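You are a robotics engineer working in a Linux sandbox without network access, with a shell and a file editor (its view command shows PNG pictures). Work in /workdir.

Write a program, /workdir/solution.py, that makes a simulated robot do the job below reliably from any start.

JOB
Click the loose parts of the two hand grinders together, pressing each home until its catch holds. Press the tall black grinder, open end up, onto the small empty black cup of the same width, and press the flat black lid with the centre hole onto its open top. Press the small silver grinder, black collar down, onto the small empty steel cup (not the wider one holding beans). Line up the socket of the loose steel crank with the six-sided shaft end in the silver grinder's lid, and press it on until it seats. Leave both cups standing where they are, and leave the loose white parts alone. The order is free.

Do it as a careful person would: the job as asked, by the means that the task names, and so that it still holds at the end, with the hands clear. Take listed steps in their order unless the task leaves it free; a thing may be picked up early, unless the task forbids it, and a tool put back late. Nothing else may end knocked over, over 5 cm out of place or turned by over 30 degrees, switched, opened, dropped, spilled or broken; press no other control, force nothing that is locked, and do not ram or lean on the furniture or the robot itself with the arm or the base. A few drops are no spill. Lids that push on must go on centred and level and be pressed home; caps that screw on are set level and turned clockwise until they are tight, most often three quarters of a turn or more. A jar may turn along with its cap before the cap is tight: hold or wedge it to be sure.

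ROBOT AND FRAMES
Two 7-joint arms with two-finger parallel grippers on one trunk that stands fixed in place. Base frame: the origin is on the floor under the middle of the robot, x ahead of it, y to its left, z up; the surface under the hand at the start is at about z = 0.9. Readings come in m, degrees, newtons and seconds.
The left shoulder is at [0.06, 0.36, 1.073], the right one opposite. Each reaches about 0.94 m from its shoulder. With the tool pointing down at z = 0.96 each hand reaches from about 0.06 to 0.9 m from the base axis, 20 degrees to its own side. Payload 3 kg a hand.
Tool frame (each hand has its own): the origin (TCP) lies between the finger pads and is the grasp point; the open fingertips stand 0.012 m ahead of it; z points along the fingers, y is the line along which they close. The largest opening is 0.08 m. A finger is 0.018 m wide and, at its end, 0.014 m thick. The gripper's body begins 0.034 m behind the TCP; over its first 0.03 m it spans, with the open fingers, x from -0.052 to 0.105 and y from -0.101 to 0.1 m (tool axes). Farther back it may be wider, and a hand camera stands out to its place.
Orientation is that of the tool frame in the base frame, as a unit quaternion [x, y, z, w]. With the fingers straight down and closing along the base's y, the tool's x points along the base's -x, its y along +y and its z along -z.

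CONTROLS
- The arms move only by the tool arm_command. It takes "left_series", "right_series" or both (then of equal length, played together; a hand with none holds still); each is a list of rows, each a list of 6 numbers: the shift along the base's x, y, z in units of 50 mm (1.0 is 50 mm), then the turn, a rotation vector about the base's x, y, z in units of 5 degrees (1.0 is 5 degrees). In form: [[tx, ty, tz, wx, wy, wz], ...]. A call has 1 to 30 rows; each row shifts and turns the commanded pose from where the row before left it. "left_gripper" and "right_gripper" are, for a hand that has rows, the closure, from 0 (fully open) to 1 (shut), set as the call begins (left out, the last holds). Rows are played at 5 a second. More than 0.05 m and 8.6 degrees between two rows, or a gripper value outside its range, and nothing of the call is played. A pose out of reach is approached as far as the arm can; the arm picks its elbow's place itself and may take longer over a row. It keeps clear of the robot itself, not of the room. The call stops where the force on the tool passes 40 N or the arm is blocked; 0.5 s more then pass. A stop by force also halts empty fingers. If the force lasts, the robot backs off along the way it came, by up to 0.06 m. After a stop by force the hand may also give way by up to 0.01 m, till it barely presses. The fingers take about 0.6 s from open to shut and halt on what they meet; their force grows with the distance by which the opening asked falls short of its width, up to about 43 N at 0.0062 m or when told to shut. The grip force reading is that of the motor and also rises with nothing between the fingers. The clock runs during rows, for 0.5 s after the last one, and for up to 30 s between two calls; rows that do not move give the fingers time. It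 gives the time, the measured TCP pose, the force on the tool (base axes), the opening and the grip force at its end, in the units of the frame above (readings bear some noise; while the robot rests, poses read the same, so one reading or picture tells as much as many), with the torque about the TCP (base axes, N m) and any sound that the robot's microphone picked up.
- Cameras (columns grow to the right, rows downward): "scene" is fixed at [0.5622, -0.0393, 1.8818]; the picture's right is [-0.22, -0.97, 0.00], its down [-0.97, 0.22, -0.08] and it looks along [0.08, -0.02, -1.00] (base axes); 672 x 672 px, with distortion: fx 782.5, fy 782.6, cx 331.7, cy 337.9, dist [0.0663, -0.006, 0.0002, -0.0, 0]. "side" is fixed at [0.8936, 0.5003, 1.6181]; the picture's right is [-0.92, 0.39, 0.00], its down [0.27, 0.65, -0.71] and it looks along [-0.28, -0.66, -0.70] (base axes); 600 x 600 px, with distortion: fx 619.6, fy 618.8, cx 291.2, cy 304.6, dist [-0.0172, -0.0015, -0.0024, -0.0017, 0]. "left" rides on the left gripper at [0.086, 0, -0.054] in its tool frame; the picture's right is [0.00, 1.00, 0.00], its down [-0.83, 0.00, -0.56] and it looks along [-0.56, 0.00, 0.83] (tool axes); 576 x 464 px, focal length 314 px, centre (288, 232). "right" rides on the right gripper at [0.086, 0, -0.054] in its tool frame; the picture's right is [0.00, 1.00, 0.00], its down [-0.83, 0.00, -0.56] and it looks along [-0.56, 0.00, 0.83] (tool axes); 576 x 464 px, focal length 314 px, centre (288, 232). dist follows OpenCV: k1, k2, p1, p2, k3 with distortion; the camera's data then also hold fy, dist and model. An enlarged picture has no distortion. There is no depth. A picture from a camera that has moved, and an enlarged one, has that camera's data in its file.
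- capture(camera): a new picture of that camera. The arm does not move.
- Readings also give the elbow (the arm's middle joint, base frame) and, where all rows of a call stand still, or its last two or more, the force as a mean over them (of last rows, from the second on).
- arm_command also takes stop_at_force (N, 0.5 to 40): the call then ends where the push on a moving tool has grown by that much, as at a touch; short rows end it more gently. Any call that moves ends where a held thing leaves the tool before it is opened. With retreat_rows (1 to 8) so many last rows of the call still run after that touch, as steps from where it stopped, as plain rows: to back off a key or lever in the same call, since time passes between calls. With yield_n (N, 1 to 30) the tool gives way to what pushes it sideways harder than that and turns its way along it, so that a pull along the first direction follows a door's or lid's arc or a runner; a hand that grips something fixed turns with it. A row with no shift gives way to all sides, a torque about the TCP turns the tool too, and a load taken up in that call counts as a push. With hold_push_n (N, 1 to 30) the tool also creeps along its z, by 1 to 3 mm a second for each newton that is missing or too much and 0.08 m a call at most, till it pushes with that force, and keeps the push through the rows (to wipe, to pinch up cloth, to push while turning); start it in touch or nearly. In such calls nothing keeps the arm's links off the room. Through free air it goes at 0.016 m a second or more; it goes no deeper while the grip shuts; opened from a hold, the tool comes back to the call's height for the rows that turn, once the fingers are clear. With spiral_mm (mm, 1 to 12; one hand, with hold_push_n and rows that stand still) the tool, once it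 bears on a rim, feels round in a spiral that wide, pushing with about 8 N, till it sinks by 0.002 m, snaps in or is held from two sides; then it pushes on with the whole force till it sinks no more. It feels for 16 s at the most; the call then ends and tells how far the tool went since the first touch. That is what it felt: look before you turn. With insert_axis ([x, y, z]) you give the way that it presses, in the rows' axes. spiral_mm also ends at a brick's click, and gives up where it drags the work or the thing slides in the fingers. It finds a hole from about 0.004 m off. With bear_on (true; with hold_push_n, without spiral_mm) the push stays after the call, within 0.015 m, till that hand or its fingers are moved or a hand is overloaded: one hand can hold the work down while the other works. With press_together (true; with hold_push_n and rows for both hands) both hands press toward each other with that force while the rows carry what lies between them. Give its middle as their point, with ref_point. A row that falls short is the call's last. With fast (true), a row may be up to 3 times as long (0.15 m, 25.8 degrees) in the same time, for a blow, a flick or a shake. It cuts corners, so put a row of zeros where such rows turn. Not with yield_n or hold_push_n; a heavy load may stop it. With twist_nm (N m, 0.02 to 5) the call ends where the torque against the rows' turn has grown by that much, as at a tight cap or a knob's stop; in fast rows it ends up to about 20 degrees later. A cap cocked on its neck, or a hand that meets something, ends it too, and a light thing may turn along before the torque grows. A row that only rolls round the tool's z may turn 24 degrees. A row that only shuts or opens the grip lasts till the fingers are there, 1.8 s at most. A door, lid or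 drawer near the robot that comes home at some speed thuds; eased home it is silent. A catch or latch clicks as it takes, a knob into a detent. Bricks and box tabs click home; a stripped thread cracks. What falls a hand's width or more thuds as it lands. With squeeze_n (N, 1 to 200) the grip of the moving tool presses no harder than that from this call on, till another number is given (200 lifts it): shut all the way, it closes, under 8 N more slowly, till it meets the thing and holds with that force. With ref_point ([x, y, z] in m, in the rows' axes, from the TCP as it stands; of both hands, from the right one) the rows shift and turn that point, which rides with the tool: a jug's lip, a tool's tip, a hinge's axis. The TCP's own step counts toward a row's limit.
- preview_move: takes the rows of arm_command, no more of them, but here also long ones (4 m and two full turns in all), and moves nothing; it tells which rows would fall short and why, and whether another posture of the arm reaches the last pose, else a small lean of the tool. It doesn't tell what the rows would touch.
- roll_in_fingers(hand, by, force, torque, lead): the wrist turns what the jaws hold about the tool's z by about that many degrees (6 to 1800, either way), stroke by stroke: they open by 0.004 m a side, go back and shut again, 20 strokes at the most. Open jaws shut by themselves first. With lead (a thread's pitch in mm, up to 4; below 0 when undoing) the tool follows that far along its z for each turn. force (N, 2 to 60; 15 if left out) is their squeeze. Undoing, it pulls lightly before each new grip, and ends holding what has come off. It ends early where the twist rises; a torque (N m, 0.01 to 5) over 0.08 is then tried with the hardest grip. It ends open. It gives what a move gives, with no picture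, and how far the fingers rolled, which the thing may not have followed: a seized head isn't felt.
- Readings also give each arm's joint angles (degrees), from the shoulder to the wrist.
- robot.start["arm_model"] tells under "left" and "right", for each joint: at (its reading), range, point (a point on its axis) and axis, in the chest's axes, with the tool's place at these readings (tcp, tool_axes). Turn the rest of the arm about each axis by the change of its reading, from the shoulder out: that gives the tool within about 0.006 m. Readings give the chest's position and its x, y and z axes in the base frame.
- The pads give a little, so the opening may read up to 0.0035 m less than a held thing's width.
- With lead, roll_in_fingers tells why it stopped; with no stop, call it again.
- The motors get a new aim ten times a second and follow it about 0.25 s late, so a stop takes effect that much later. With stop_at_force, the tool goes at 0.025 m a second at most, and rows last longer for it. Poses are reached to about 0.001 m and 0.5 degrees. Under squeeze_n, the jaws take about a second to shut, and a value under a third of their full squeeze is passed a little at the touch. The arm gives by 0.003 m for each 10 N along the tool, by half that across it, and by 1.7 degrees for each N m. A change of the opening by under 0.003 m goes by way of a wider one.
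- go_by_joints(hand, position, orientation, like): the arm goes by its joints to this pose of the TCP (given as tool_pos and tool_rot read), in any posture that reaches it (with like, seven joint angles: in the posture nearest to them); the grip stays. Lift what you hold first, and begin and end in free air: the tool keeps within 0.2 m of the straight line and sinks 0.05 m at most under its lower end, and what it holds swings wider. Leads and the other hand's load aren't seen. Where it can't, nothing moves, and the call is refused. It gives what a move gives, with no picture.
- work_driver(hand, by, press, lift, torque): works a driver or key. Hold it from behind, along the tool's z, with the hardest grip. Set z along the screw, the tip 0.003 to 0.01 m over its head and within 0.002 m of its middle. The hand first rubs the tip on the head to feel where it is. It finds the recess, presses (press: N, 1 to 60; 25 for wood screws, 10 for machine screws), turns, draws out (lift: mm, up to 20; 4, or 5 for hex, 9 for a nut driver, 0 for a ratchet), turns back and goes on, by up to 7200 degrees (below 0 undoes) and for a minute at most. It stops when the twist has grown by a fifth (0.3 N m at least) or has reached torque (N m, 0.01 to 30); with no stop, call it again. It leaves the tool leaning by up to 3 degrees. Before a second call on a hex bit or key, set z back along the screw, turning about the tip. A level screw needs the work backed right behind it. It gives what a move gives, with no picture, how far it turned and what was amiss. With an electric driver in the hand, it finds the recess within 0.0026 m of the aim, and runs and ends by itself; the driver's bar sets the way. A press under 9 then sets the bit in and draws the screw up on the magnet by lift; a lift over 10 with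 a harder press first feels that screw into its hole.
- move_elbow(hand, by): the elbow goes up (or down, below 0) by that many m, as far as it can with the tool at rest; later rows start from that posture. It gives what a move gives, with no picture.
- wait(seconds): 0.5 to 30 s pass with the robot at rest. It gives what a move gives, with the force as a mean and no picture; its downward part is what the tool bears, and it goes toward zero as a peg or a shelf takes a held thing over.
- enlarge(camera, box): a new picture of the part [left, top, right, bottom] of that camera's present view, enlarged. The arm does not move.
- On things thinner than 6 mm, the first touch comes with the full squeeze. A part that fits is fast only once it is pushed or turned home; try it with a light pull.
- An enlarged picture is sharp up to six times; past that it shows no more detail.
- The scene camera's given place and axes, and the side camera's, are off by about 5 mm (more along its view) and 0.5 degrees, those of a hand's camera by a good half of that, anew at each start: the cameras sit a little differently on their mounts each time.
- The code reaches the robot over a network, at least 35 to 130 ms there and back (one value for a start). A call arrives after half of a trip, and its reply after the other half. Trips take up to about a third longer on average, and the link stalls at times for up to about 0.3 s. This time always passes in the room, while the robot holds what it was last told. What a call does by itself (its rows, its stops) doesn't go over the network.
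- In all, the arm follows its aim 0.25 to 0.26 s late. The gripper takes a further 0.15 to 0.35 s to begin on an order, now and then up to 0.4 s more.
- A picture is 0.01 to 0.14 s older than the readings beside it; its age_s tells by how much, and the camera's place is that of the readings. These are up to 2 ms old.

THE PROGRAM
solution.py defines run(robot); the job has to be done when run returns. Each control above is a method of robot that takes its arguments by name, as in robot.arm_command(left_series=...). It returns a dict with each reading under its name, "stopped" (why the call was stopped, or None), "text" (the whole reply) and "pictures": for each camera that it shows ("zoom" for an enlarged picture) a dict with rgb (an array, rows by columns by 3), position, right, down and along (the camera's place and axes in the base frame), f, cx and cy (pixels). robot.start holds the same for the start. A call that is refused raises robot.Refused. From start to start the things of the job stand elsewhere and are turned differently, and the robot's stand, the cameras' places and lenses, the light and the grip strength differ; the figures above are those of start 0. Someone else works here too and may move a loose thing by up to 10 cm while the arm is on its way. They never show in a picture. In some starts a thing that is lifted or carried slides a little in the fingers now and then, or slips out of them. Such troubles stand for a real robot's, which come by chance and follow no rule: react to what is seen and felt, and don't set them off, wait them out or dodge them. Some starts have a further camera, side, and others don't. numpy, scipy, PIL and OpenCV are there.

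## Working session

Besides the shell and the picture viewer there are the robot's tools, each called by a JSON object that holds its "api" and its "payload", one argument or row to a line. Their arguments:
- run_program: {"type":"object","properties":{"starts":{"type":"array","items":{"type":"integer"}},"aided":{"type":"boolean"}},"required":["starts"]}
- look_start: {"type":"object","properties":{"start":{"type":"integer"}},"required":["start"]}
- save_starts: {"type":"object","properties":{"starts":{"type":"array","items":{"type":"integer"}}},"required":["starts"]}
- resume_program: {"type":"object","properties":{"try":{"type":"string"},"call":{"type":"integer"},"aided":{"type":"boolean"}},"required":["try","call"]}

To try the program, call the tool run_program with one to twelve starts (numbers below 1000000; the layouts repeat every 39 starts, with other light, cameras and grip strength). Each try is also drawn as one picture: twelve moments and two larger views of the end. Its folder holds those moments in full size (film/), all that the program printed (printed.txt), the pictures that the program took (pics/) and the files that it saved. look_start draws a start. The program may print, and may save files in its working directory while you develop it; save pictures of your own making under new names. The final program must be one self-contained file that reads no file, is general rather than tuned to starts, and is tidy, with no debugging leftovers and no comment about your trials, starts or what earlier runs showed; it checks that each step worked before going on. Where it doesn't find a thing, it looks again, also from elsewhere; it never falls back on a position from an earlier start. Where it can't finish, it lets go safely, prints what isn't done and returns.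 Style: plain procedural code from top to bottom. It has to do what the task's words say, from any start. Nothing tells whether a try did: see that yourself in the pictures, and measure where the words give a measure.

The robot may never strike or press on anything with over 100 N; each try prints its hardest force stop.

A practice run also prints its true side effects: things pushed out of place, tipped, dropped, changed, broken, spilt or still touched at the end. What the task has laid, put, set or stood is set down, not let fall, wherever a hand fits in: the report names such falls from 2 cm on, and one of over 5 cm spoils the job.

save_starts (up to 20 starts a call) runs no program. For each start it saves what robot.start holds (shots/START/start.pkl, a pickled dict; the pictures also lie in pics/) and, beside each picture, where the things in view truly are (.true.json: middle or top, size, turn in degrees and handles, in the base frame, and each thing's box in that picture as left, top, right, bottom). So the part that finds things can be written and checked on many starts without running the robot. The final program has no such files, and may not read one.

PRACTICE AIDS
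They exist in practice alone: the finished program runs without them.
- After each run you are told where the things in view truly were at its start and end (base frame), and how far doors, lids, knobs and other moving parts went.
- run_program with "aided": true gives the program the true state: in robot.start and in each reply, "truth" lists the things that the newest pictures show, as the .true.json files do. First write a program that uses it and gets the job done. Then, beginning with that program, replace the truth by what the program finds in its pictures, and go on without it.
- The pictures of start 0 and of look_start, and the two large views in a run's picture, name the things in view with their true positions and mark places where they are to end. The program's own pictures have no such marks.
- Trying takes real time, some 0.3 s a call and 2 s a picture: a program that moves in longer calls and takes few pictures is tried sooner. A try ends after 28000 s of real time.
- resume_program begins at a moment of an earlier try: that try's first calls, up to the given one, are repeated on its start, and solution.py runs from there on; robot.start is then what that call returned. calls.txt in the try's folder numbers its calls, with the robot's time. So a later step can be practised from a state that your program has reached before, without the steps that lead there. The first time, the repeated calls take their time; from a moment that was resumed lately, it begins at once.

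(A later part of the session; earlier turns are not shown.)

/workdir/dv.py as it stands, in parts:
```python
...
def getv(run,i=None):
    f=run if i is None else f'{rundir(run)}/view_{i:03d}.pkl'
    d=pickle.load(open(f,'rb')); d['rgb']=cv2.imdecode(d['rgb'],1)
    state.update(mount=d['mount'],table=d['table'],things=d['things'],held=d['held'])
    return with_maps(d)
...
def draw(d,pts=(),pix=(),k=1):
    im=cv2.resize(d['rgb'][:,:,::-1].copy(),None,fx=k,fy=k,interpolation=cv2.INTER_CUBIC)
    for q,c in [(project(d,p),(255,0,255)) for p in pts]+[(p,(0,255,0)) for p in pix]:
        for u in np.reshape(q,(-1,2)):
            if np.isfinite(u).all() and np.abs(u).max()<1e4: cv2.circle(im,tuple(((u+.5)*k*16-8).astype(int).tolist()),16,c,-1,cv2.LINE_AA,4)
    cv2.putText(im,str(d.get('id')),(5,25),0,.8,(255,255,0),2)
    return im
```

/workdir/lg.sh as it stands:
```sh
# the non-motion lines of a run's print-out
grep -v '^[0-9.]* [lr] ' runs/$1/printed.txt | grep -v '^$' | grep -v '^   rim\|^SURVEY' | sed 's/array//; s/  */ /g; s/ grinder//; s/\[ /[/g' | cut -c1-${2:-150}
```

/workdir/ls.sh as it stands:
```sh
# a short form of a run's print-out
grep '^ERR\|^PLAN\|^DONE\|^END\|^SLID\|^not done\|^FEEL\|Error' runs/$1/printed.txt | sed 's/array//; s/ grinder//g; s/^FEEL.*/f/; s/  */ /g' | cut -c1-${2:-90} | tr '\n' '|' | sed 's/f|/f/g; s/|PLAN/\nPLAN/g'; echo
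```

{"api": "run_program", "payload": {
  "starts": [19,0,3,6,7,8]
}}

```text
start 19: the program ran to its end; ended at 511 s after 238 calls; force stops 0; side effects: none; picture: runs/035_start19/film.png
truly, at the start (base frame, m): tall grinder catch cup middle [0.641, 0.172, 0.926], turned -112.0 degrees; tall coffee grinder middle [0.76, -0.04, 0.973], turned 90.0 degrees; small grinder catch cup middle [0.637, -0.391, 0.926], turned -179.0 degrees; small grinder hex drive middle [0.74, -0.3, 0.998], turned 90.0 degrees; plunger middle [0.649, 0.405, 1.023], turned 110.0 degrees; small grinder lid middle [0.74, -0.3, 1.0], turned 90.0 degrees; small grinder crank handle middle [0.61, -0.181, 0.902], turned 90.0 degrees; small grinder crank knob middle [0.61, -0.13, 0.923], turned to -0.0 degrees (shut 0.0, open 360.0); tall grinder lid middle [0.72, 0.23, 0.906], turned 90.0 degrees; tall grinder shaft middle [0.76, -0.04, 0.957], turned to -0.0 degrees (shut 0.0, open 360.0); small coffee grinder middle [0.74, -0.3, 0.961], turned 90.0 degrees; coffee press middle [0.64, 0.43, 0.986], turned 110.0 degrees; tall grinder ring burr middle [0.76, -0.04, 0.918], turned 90.0 degrees; tall grinder cone burr middle [0.76, -0.04, 0.918], turned 90.0 degrees; glass succulent planter middle [0.64, -0.61, 0.942], turned 90.0 degrees
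truly, at the end (base frame, m): tall grinder catch cup middle [0.641, 0.172, 0.926], turned -112.0 degrees; tall coffee grinder middle [0.641, 0.172, 1.002], turned 114.0 degrees; small grinder catch cup middle [0.637, -0.391, 0.926], turned -179.0 degrees; small grinder hex drive middle [0.637, -0.391, 1.027], turned 89.0 degrees; plunger middle [0.649, 0.405, 1.023], turned 110.0 degrees; small grinder lid middle [0.637, -0.391, 1.03], turned 90.0 degrees; small grinder crank handle middle [0.679, -0.415, 1.037], turned -31.0 degrees; small coffee grinder middle [0.637, -0.391, 0.99], turned 90.0 degrees; tall grinder lid middle [0.642, 0.171, 1.055], turned 78.0 degrees; coffee press middle [0.64, 0.43, 0.986], turned 110.0 degrees; small grinder crank knob middle [0.719, -0.439, 1.067], turned to -0.1 degrees (shut 0.0, open 360.0); tall grinder shaft middle [0.641, 0.172, 0.987], turned to -0.0 degrees (shut 0.0, open 360.0)
truly, parts that move: small grinder crank knob turns from 0 (shut) to 360 (open) degrees: -0 at the start, -0.1 to -0 on the way, -0.1 at the end; tall grinder shaft turns from 0 (shut) to 360 (open) degrees: -0 at the start, -0 to -0 on the way, -0 at the end

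start 0: the program ran to its end; ended at 481 s after 222 calls; force stops 0; side effects: none; picture: runs/035_start0/film.png
truly, at the start (base frame, m): tall grinder catch cup middle [0.684, 0.136, 0.926], turned -163.0 degrees; tall coffee grinder middle [0.81, -0.04, 0.973], turned 90.0 degrees; small grinder catch cup middle [0.723, -0.033, 0.926], turned 100.0 degrees; small grinder hex drive middle [0.79, -0.3, 0.998], turned 90.0 degrees; plunger middle [0.699, 0.405, 1.023], turned 110.0 degrees; coffee press middle [0.69, 0.43, 0.986], turned 110.0 degrees; tall grinder lid middle [0.77, 0.23, 0.906], turned 90.0 degrees; small grinder lid middle [0.79, -0.3, 1.0], turned 90.0 degrees; small grinder crank handle middle [0.66, -0.181, 0.902], turned 90.0 degrees; small grinder crank knob middle [0.66, -0.13, 0.923], turned to -0.0 degrees (shut 0.0, open 360.0); small coffee grinder middle [0.79, -0.3, 0.961], turned 90.0 degrees; tall grinder shaft middle [0.81, -0.04, 0.957], turned to -0.0 degrees (shut 0.0, open 360.0); tall grinder ring burr middle [0.81, -0.04, 0.918], turned 90.0 degrees; kitchen scale middle [0.99, 0.31, 0.909], turned 90.0 degrees
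truly, at the end (base frame, m): tall grinder catch cup middle [0.683, 0.136, 0.926], turned -163.0 degrees; tall coffee grinder middle [0.683, 0.136, 1.002], turned 102.0 degrees; small grinder catch cup middle [0.723, -0.033, 0.926], turned 100.0 degrees; small grinder hex drive middle [0.723, -0.033, 1.027], turned 104.0 degrees; plunger middle [0.699, 0.405, 1.023], turned 110.0 degrees; tall grinder lid middle [0.683, 0.136, 1.054], turned -17.0 degrees; coffee press middle [0.69, 0.43, 0.986], turned 110.0 degrees
truly, parts that move: small grinder crank knob turns from 0 (shut) to 360 (open) degrees: -0 at the start, -0.1 to -0 on the way, -0.1 at the end; tall grinder shaft turns from 0 (shut) to 360 (open) degrees: -0 at the start, -0 to -0 on the way, 0 at the end

start 3: the program ran to its end; ended at 416 s after 200 calls; force stops 0; side effects: none; picture: runs/035_start3/film.png
truly, at the start (base frame, m): tall grinder catch cup middle [0.786, 0.103, 0.926], turned 44.0 degrees; tall coffee grinder middle [0.76, 0.01, 0.973], turned 90.0 degrees; small grinder catch cup middle [0.694, -0.333, 0.926], turned 87.0 degrees; small grinder hex drive middle [0.74, -0.25, 0.998], turned 90.0 degrees; small grinder lid middle [0.74, -0.25, 1.0], turned 90.0 degrees; plunger middle [0.649, 0.455, 1.023], turned 110.0 degrees; small coffee grinder middle [0.74, -0.25, 0.961], turned 90.0 degrees; small grinder crank handle middle [0.61, -0.131, 0.902], turned 90.0 degrees; small grinder crank knob middle [0.61, -0.08, 0.923], turned to -0.0 degrees (shut 0.0, open 360.0); tall grinder lid middle [0.72, 0.28, 0.906], turned 90.0 degrees; tall grinder shaft middle [0.76, 0.01, 0.957], turned to -0.0 degrees (shut 0.0, open 360.0); coffee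 press middle [0.64, 0.48, 0.986], turned 110.0 degrees; tall grinder ring burr middle [0.76, 0.01, 0.918], turned 90.0 degrees; tall grinder cone burr middle [0.76, 0.01, 0.918], turned 90.0 degrees; glass succulent planter middle [0.64, -0.56, 0.942], turned 90.0 degrees; kitchen scale middle [0.94, 0.36, 0.909], turned 90.0 degrees
truly, at the end (base frame, m): tall grinder catch cup middle [0.786, 0.102, 0.926], turned 44.0 degrees; tall coffee grinder middle [0.786, 0.102, 1.002], turned 90.0 degrees; small grinder catch cup middle [0.695, -0.333, 0.926], turned 87.0 degrees; small grinder hex drive middle [0.695, -0.333, 1.027], turned 78.0 degrees; plunger middle [0.649, 0.455, 1.023], turned 110.0 degrees; small grinder lid middle [0.695, -0.333, 1.03], turned 78.0 degrees; coffee press middle [0.64, 0.48, 0.986], turned 110.0 degrees; small coffee grinder middle [0.695, -0.333, 0.99], turned 78.0 degrees; small grinder crank handle middle [0.741, -0.319, 1.037], turned 17.0 degrees; small grinder crank knob middle [0.786, -0.305, 1.067], turned to -0.1 degrees (shut 0.0, open 360.0)
truly, parts that move: small grinder crank knob turns from 0 (shut) to 360 (open) degrees: -0 at the start, -0.1 to -0 on the way, -0.1 at the end; tall grinder shaft turns from 0 (shut) to 360 (open) degrees: -0 at the start, -0 to -0 on the way, -0 at the end

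start 6: the program ran to its end; ended at 433 s after 200 calls; force stops 0; side effects: none; picture: runs/035_start6/film.png
truly, at the start (base frame, m): tall grinder catch cup middle [0.678, 0.114, 0.926], turned 131.0 degrees; tall coffee grinder middle [0.71, 0.01, 0.973], turned 90.0 degrees; small grinder catch cup middle [0.614, -0.041, 0.926], turned -116.0 degrees; small grinder hex drive middle [0.69, -0.25, 0.998], turned 90.0 degrees; small grinder lid middle [0.69, -0.25, 1.0], turned 90.0 degrees; small grinder crank handle middle [0.56, -0.131, 0.902], turned 90.0 degrees; small grinder crank knob middle [0.56, -0.08, 0.923], turned to -0.0 degrees (shut 0.0, open 360.0); small coffee grinder middle [0.69, -0.25, 0.961], turned 90.0 degrees; tall grinder shaft middle [0.71, 0.01, 0.957], turned to -0.0 degrees (shut 0.0, open 360.0); tall grinder lid middle [0.67, 0.28, 0.906], turned 90.0 degrees; coffee press middle [0.59, 0.48, 0.986], turned 110.0 degrees; small grinder click washer middle [0.826, -0.141, 0.902], turned 105.0 degrees; glass succulent planter middle [0.59, -0.56, 0.942], turned 90.0 degrees
truly, at the end (base frame, m): tall grinder catch cup middle [0.678, 0.114, 0.926], turned 131.0 degrees; tall coffee grinder middle [0.678, 0.114, 1.002], turned 90.0 degrees; small grinder catch cup middle [0.614, -0.041, 0.926], turned -116.0 degrees; small grinder hex drive middle [0.614, -0.041, 1.027], turned 102.0 degrees; plunger middle [0.599, 0.455, 1.023], turned 110.0 degrees; coffee press middle [0.59, 0.48, 0.986], turned 110.0 degrees; glass succulent planter middle [0.59, -0.56, 0.942], turned 90.0 degrees; tall grinder lid middle [0.678, 0.114, 1.054], turned -114.0 degrees
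truly, parts that move: small grinder crank knob turns from 0 (shut) to 360 (open) degrees: -0 at the start, -0 to -0 on the way, 0 at the end; tall grinder shaft turns from 0 (shut) to 360 (open) degrees: -0 at the start, -0 to -0 on the way, -0 at the end; kitchen scale tare button slides from 0 (shut) to 2 (open) mm: -0 at the start, -0 to -0 on the way, -0 at the end; small grinder shaft turns from 0 (shut) to 360 (open) degrees: -0 at the start, -0 to -0 on the way, -0 at the end

start 7: the program ran to its end; ended at 467 s after 226 calls; force stops 0; side effects: none; picture: runs/035_start7/film.png
truly, at the start (base frame, m): tall grinder catch cup middle [0.733, 0.101, 0.926], turned -56.0 degrees; tall coffee grinder middle [0.81, 0.01, 0.973], turned 90.0 degrees; small grinder catch cup middle [0.67, -0.317, 0.926], turned -87.0 degrees; small grinder hex drive middle [0.79, -0.25, 0.998], turned 90.0 degrees; small grinder lid middle [0.79, -0.25, 1.0], turned 90.0 degrees; small grinder crank handle middle [0.66, -0.131, 0.902], turned 90.0 degrees; small grinder crank knob middle [0.66, -0.08, 0.923], turned to -0.0 degrees (shut 0.0, open 360.0); small coffee grinder middle [0.79, -0.25, 0.961], turned 90.0 degrees; tall grinder shaft middle [0.81, 0.01, 0.957], turned to -0.0 degrees (shut 0.0, open 360.0); tall grinder lid middle [0.77, 0.28, 0.906], turned 90.0 degrees; plunger middle [0.699, 0.455, 1.023], turned 110.0 degrees; glass succulent planter middle [0.69, -0.56, 0.942], turned 90.0 degrees
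truly, at the end (base frame, m): tall grinder catch cup middle [0.733, 0.102, 0.926], turned -57.0 degrees; tall coffee grinder middle [0.733, 0.102, 1.002], turned 90.0 degrees; small grinder catch cup middle [0.67, -0.316, 0.926], turned -87.0 degrees; small grinder hex drive middle [0.67, -0.316, 1.027], turned 78.0 degrees; small grinder lid middle [0.67, -0.316, 1.03], turned 78.0 degrees; plunger middle [0.699, 0.455, 1.023], turned 110.0 degrees; small coffee grinder middle [0.67, -0.316, 0.99], turned 78.0 degrees; small grinder crank handle middle [0.716, -0.3, 1.037], turned 19.0 degrees; small grinder crank knob middle [0.76, -0.285, 1.067], turned to -0.2 degrees (shut 0.0, open 360.0); coffee press middle [0.69, 0.48, 0.986], turned 110.0 degrees
truly, parts that move: small grinder crank knob turns from 0 (shut) to 360 (open) degrees: -0 at the start, -0.2 to -0 on the way, -0.2 at the end; tall grinder shaft turns from 0 (shut) to 360 (open) degrees: -0 at the start, -0 to -0 on the way, 0 at the end

start 8: the program ran to its end; ended at 420 s after 199 calls; force stops 0; side effects: none; picture: runs/035_start8/film.png
truly, at the start (base frame, m): tall grinder catch cup middle [0.782, 0.175, 0.926], turned -112.0 degrees; tall coffee grinder middle [0.71, -0.04, 0.973], turned 90.0 degrees; small grinder catch cup middle [0.79, -0.255, 0.926], turned 18.0 degrees; small grinder hex drive middle [0.69, -0.3, 0.998], turned 90.0 degrees; small grinder lid middle [0.69, -0.3, 1.0], turned 90.0 degrees; small coffee grinder middle [0.69, -0.3, 0.961], turned 90.0 degrees; small grinder crank handle middle [0.56, -0.181, 0.902], turned 90.0 degrees; small grinder crank knob middle [0.56, -0.13, 0.923], turned to -0.0 degrees (shut 0.0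, open 360.0); plunger middle [0.599, 0.405, 1.023], turned 110.0 degrees; tall grinder shaft middle [0.71, -0.04, 0.957], turned to -0.0 degrees (shut 0.0, open 360.0); tall grinder lid middle [0.67, 0.23, 0.906], turned 90.0 degrees; coffee press middle [0.59, 0.43, 0.986], turned 110.0 degrees; small grinder click washer middle [0.825, -0.192, 0.902], turned 105.0 degrees; tall grinder ring burr middle [0.71, -0.04, 0.918], turned 90.0 degrees; tall grinder cone burr middle [0.71, -0.04, 0.918], turned 90.0 degrees; small grinder adjustment nut middle [0.855, -0.212, 0.903], turned 130.0 degrees
truly, at the end (base frame, m): tall grinder catch cup middle [0.782, 0.175, 0.926], turned -112.0 degrees; tall coffee grinder middle [0.782, 0.175, 1.002], turned 150.0 degrees; small grinder catch cup middle [0.79, -0.255, 0.926], turned 18.0 degrees; small grinder hex drive middle [0.79, -0.255, 1.027], turned 87.0 degrees; plunger middle [0.599, 0.405, 1.023], turned 110.0 degrees; coffee press middle [0.59, 0.43, 0.986], turned 110.0 degrees
truly, parts that move: small grinder crank knob turns from 0 (shut) to 360 (open) degrees: -0 at the start, -0.2 to -0 on the way, -0.2 at the end; tall grinder shaft turns from 0 (shut) to 360 (open) degrees: -0 at the start, -0 to -0 on the way, -0 at the end; kitchen scale tare button slides from 0 (shut) to 2 (open) mm: -0 at the start, -0 to -0 on the way, -0 at the end; small grinder shaft turns from 0 (shut) to 360 (open) degrees: -0 at the start, -0 to -0 on the way, -0 at the end; tall grinder burr spring slides from 0 (shut) to 2 (open) mm: 0 at the start, 0 to 0 on the way, 0 at the end
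```

```bash
cd /workdir; for s in 19 0 3 6 7 8; do echo "== $s"; sh ls.sh 035_start$s; done; rm -rf src_old6; cp -r src src_old6; df -h . | tail -1
```

```text
== 19
PLAN lid left -25 49 116 (([0.66, 0.04]), None)
PLAN black right 20 8 18 None|ffDONE black
PLAN lid left -15 7 9 None|fDONE lid
PLAN silver right 0 0 3 None|fDONE silver
PLAN crank right 0 2 2 None|SLID|fDONE crank|END set() 0 5 |
== 0
PLAN lid left -25 17 122 (([0.68, 0.26]), None)
PLAN black right 25 11 54 None|ffDONE black
PLAN lid left 15 35 43 None|fDONE lid
PLAN silver right 5 2 9 None|fDONE silver
PLAN crank right 10 7 7 None|fDONE crank|END set() 0 4 |
== 3
PLAN black left 15 7 24 None|fDONE black
PLAN lid left -20 15 18 None|SLID|fDONE lid
PLAN silver right 0 0 2 None|fDONE silver
PLAN crank right 0 2 2 None|SLID|fffDONE crank|END set() 0 4 |
== 6
PLAN black left 5 2 18 None|fDONE black
PLAN lid left -20 13 18 None|fDONE lid
PLAN silver right 0 2 5 None|fDONE silver
PLAN crank right 0 3 3 None|fDONE crank|END set() 0 4 |
== 7
PLAN black left 30 12 33 None|fDONE black
PLAN lid left -20 14 21 None|fDONE lid
PLAN silver right 5 2 7 None|fDONE silver
PLAN crank right -5 4 4 None|SLID|fffDONE crank|END set() 0 4 |
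== 8
PLAN black left 10 5 46 None|SLID|ffDONE black
PLAN lid left -35 31 40 None|ffDONE lid
PLAN silver right 5 2 9 None|fDONE silver
PLAN crank right 10 6 6 None|fDONE crank|END set() 0 4 |
/dev/vda        252G  4.6G   77G   6% /
```

```bash
cd /workdir; sh lg.sh 035_start19 130 | head -60; grep -n 'click\|snap' runs/035_start19/printed.txt | cut -c1-330; sh lg.sh 034_start19 | head -20; diff <(head -30 runs/034_start19/printed.txt|cut -c1-80) <(head -30 runs/035_start19/printed.txt|cut -c1-80) | tail -30
```

```text
 found black cup [0.642 0.172 0.952] 0.48 0.1
 found steel cup [0.64 -0.39 0.952] 0.46 0.57
 found lid [0.72 0.23 0.913] 0.53 0.62
 found silver [0.742 -0.3 1.006] 0.51 1.38
 found black [0.762 -0.04 1.022] 0.45 0.12
 cal right steel cup [637.17 -391.04 952.07 23.33 1.35 -0.44 0.17 -1.63 -0.01 1.14] 0.334
 lying crank 18 [610.06 -228.03 916.02] (np.float64(90.0), [-0.2, 0.0, 1.0]) 0.67 [0.61 0.6 0.6 0.33 0.32 0.29 0.28]
PLAN lid left -25 49 116 (([0.66, 0.04]), None)
 cal left black cup [640.99 171.89 952.11 23.54 -0.45 -3.15 -0.99 -4. 0.68 0.78] 0.24
 top lid [720.17 229.81 912.01 23.18] 0.274
 again lid 29 [-0.06 0.16 0. ] 0.0 0.69 0.64
 grip lid 30 tip [-0.23 0.03 0.14] turn [0. 0.1 0.1] 0.7 0.6 []
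 grip lid 31 tip [0.02 0.03 0.15] turn [-0. -0.3 0. ] 0.66 0.63 []
PLAN black right 20 8 18 None
 top black cup [640.98 172. 951.97 23.59] 0.059
 top black [759.96 -40.06 1022.24 23.64] 0.092
 again black 36 [1.02 0.48 0. ] 0.0 0.62 0.55
 grip black 37 tip [0.29 -0.03 0.17] turn [-0.1 0.1 -0. ] 0.71 0.47 []
 grip black 38 tip [0.12 -0.16 -0.26] turn [-0. 0.3 0. ] 0.8 0.75 []
 grip black 39 tip [-0.24 -0.05 -0.53] turn [-0. 0.9 0. ] 0.74 0.68 []
 again black cup 40 [-0.18 0.23 0. ] 0.0 0.43 0.28
FEEL black [-0. -0. 0.] [-0.2 -0.7 16.7]
FEEL black [-0. 0.1 0. ] [0.1 -0.4 1.8]
PRESS 12 [641.1 171.6 1027.1] 1
LEFT black [0.1 -0.1 0.9]
DONE black
PLAN lid left -15 7 9 None
 top black [641.45 171.9 1052.21 23.5 ] 0.126
 top lid [660.57 41.83 912.26 23.2 ] 0.177
 again lid 45 [-0.27 0.32 0. ] 0.0 0.83 0.45
 grip lid 46 tip [-0.03 0.05 0.79] turn [-0.1 -0. -0. ] 0.65 0.25 []
 grip lid 47 tip [-0.03 0.01 0.19] turn [-0. -0.4 -0. ] 0.69 0.65 []
 again black 48 [0.2 0.14 0. ] 0.0 0.47 0.33
FEEL lid [-0. -0. 0.] [0.2 -0.5 -1.4]
PRESS 8 [639.3 171.6 1066.6] 0
LEFT lid [0.4 -0.8 -1.4]
PRESS 12 [639.5 171.2 1075.4] 1
HOME lid [0.7 -1.3 1.3] True
DONE lid
PLAN silver right 0 0 3 None
 top steel cup [637.19 -390.94 952.33 23.24] 0.127
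 top silver [740.28 -299.79 1005.37 23.37] 0.08
 again silver 53 [0.46 -0.3 0. ] 0.0 0.58 0.45
 grip silver 54 tip [-0.52 -0.05 0.55] turn [0. 0.2 -0.1] 0.65 0.45 []
 grip silver 55 tip [0.01 0.01 0.03] turn [-0. 0. -0.1] 0.7 0.7 []
 grip silver 56 tip [0.05 -0.03 -0.12] turn [-0. 0.1 -0. ] 0.68 0.67 []
 again steel cup 57 [-0.51 -0.32 0. ] 0.0 0.43 0.26
FEEL silver [-0. -0. 0.] [0.2 0. -0.3]
PRESS 12 [637.8 -390.9 1007.7] 1
LEFT silver [0.8 -0.1 -0.3]
DONE silver
PLAN crank right 0 2 2 None
 top silver [637.08 -390.97 1035.92 23.2 ] 0.074
 shaft -30.0 0.68 []
 lying crank 60 [610.15 -228.62 916.02] (np.float64(90.1), [-0.2, 0.0, 1.0]) 0.71 [0.71 0.7 0.7 ]
 again crank 62 [-0.24 -0.23 0. ] 0.1 0.67 0.45
 grip crank 63 tip [-0.16 0.02 -0.47] turn [0.1 -0.2 0. ] 0.69 0.35 []
 grip crank 64 tip [0.84 -0.01 -0.95] turn [-0. 1.2 0.2] 0.62 0.53 []
SLID
 again silver 65 [0.07 -0.07 0. ] 0.0 0.77 0.73
125:295.0 r 0.6411 0.1716 1.0271 [ 48.3   0.1 -19.7] F -0.1 -0.3 0.9 T 0.0 -0.02 0.02 g 0.0469 e [ 0.   0.3 14.3] {'stop_at_force': 12} stopped in row 6 (right hand): the force on the tool changed by as much as was asked; the commanded pose now lies on the row's line, as far along as the tool got ['heard: snap']
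172:367.3 l 0.6386 0.1722 1.0662 [-11.9   0.1  15.4] F -0.1 -0.2 0.2 T -0.03 0.05 0.01 g 0.0663 e [-0.7  0.6 -0.4] {'squeeze_n': 200, 'left_gripper': 0.17875000000000008}  ['heard: snap']
217:437.2 r 0.6373 -0.3909 1.0077 [ 0.3 -0.1  0.2] F -1.2 -1.1 3.8 T 0.03 0.06 0.0 g 0.0468 e [ 0.3 -0.4 -4.9] {'hold_push_n': 3, 'insert_axis': [0, 0, -1]}  ['heard: snap']
253:492.8 r 0.6375 -0.3916 1.0485 [-30.1   0.   -0.9] F 0.3 -0.8 2.5 T -0.01 0.07 -0.01 g 0.0126 e [ 0.  -0.1  0. ] {'hold_push_n': 3, 'insert_axis': [0, 0, -1]}  ['heard: snap']
258:496.0 r 0.638 -0.3915 1.0485 [-30.1   0.1  -0.9] F 0.1 0.3 0.5 T 0.01 0.0 0.03 g 0.0326 e [0. 0. 0.] {'squeeze_n': 200, 'right_gripper': 0.5925}  ['heard: snap']
 found black cup [0.642 0.174 0.952] 0.48 0.11
 found steel cup [0.638 -0.39 0.952] 0.46 0.57
 found lid [0.72 0.23 0.913] 0.54 0.62
 found silver [0.74 -0.298 1.006] 0.5 1.38
 found black [0.762 -0.04 1.022] 0.45 0.12
> 46.0 r 0.7601 -0.3603 1.2457 [170.1  -0.1  22.1] F 0.2 -0.1 0.1 T 0.0 0.0 -0.01 
> 52.3 r 0.382 -0.3596 1.2491 [-0.  0.  0.] F 0.0 -0.2 0.3 T 0.01 0.01 0.02 g 0.07
>    found black cup [0.642 0.172 0.952] 0.48 0.1
>    found steel cup [ 0.64  -0.39   0.952] 0.46 0.57
>    found lid [0.72  0.23  0.913] 0.53 0.62
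>    found silver grinder [ 0.742 -0.3    1.006] 0.51 1.38
20,30c20,30
< 71.9 r 0.6339 -0.4067 1.0861 [-102.8    0.2   -0.1] F -0.7 -0.6 -0.2 T 0.02 -0.0
<    rim 11 [ 636.79 -392.73   23.35] 1.0
< 75.9 r 0.6486 -0.4126 1.004 [-63.1   0.1  44.8] F -0.6 0.4 -0.3 T -0.01 0.02 -0.
<    rim 12 [ 623.6  -389.84   23.56] 0.02
< 79.9 r 0.6895 -0.3921 1.0767 [-3.1 -0.2 15.3] F -0.1 0.9 0.2 T -0.04 -0.01 0.05 
<    rim 13 [20538.66 16574.45 26188.05] 0.0
< 84.8 r 0.6439 -0.3814 1.0073 [57.   0.1 29.9] F 0.6 0.0 0.1 T -0.01 0.01 0.0 g 0
<    rim 14 [ 619.27 -396.62   23.27] 0.02
< 88.7 r 0.6404 -0.4076 1.0848 [ 97.   -0.  -14.9] F 0.3 -0.4 0.0 T 0.03 -0.01 0.0
<    rim 15 [ 629.02 -398.72   23.5 ] 0.0
< 93.6 r 0.6136 -0.3886 1.0027 [177.   -0.3  45.1] F -0.6 -0.1 0.2 T 0.02 0.05 0.0
---
> 67.9 r 0.6357 -0.4071 1.0859 [-102.7    0.2   -0.1] F -0.4 0.3 -0.1 T 0.0 0.02 0
>    rim 11 [ 637.24 -392.68   23.39] 1.0
> 71.8 r 0.6504 -0.4123 1.004 [-62.7  -0.1  45. ] F 0.4 0.9 0.3 T -0.01 -0.04 -0.0
>    rim 12 [ 637.97 -391.85   23.21] 1.0
> 75.6 r 0.6905 -0.3922 1.0767 [-3.  -0.  14.9] F 0.5 0.7 -0.2 T 0.0 0.03 0.01 g 0
>    rim 13 [ 638.42 -390.8    23.33] 1.0
> 79.3 r 0.646 -0.3816 1.0074 [57.1 -0.1 29.9] F 0.6 -0.1 0.0 T -0.01 0.0 -0.02 g 
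>    rim 14 [ 637.44 -389.91   23.24] 1.0
> 83.1 r 0.6435 -0.4075 1.0844 [ 97.   -0.  -14.7] F -0.6 -0.5 0.2 T 0.02 -0.04 0.
>    rim 15 [ 636.85 -389.54   23.41] 1.0
> 87.8 r 0.6146 -0.3881 1.0022 [177.   -0.   45.3] F 0.0 -0.1 -0.5 T 0.0 0.03 -0.0
```

```bash
cd /workdir; cat mont.py; python3 - <<'EOF'
from dv import *
ims=[draw(getv('034_start19',i)) for i in (11,12,13,16)]
im=np.hstack([cv2.resize(i,(360,290)) for i in ims]); cv2.imwrite('v/a.png',im)
EOF
```

```text
import sys, cv2, numpy as np
def mont(files,out,cols=3,w=None):
    ims=[cv2.imread(f) if isinstance(f,str) else f for f in files]
    if w: ims=[cv2.resize(i,(w,int(i.shape[0]*w/i.shape[1])),interpolation=cv2.INTER_AREA if w<i.shape[1] else cv2.INTER_CUBIC) for i in ims]
    H=max(i.shape[0] for i in ims);W=max(i.shape[1] for i in ims)
    rows=(len(ims)+cols-1)//cols
    M=np.zeros((rows*H,cols*W,3),np.uint8)
    for k,i in enumerate(ims): M[k//cols*H:k//cols*H+i.shape[0],k%cols*W:k%cols*W+i.shape[1]]=i
    cv2.imwrite(out,M)
if __name__=='__main__':
    mont(sys.argv[4:],sys.argv[1],int(sys.argv[2]),int(sys.argv[3]) or None)
```

View /workdir/v/a.png

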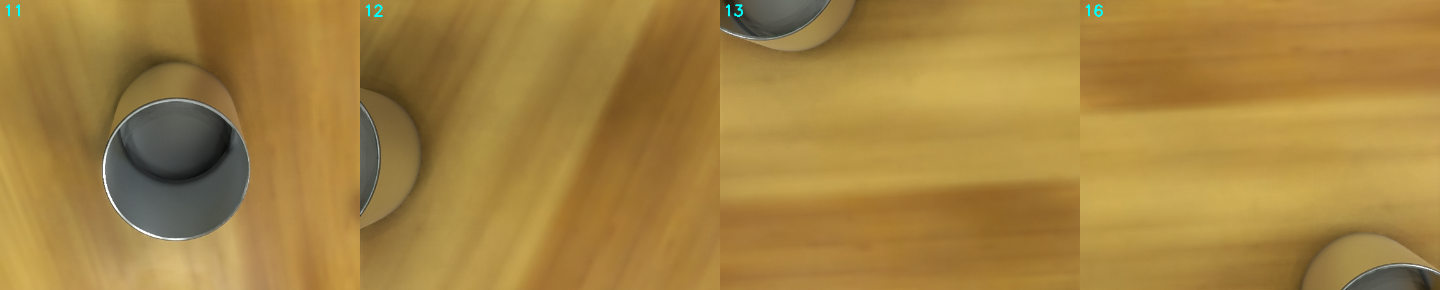

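{"api": "resume_program", "payload": {
  "try": "034_start19",
  "call": 26
}}

```text
start 19: the program ran to its end; ended at 82 s after 23 calls; force stops 0; side effects: none; picture: runs/036_start19/film.png
truly, at the start (base frame, m): tall grinder catch cup middle [0.641, 0.172, 0.926], turned -112.0 degrees; tall coffee grinder middle [0.76, -0.04, 0.973], turned 90.0 degrees; small grinder catch cup middle [0.637, -0.391, 0.926], turned -179.0 degrees; small grinder hex drive middle [0.74, -0.3, 0.998], turned 90.0 degrees; plunger middle [0.649, 0.405, 1.023], turned 110.0 degrees; small grinder lid middle [0.74, -0.3, 1.0], turned 90.0 degrees; small grinder crank handle middle [0.61, -0.181, 0.902], turned 90.0 degrees; small grinder crank knob middle [0.61, -0.13, 0.923], turned to -0.0 degrees (shut 0.0, open 360.0); tall grinder lid middle [0.72, 0.23, 0.906], turned 90.0 degrees; tall grinder shaft middle [0.76, -0.04, 0.957], turned to -0.0 degrees (shut 0.0, open 360.0); small coffee grinder middle [0.74, -0.3, 0.961], turned 90.0 degrees; coffee press middle [0.64, 0.43, 0.986], turned 110.0 degrees; tall grinder ring burr middle [0.76, -0.04, 0.918], turned 90.0 degrees; tall grinder cone burr middle [0.76, -0.04, 0.918], turned 90.0 degrees; glass succulent planter middle [0.64, -0.61, 0.942], turned 90.0 degrees
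truly, at the end (base frame, m): tall grinder catch cup middle [0.641, 0.172, 0.926], turned -112.0 degrees; tall coffee grinder middle [0.76, -0.04, 0.973], turned 90.0 degrees; small grinder catch cup middle [0.637, -0.391, 0.926], turned -179.0 degrees; small grinder hex drive middle [0.74, -0.3, 0.998], turned 90.0 degrees; plunger middle [0.649, 0.405, 1.023], turned 110.0 degrees; coffee press middle [0.64, 0.43, 0.986], turned 110.0 degrees; small grinder lid middle [0.74, -0.3, 1.0], turned 90.0 degrees; small grinder crank handle middle [0.61, -0.181, 0.902], turned 90.0 degrees
truly, parts that move: small grinder crank knob turns from 0 (shut) to 360 (open) degrees: -0 at the start, -0 to -0 on the way, -0 at the end; tall grinder shaft turns from 0 (shut) to 360 (open) degrees: -0 at the start, -0 to -0 on the way, -0 at the end; kitchen scale tare button slides from 0 (shut) to 2 (open) mm: -0 at the start, -0 to -0 on the way, -0 at the end
```

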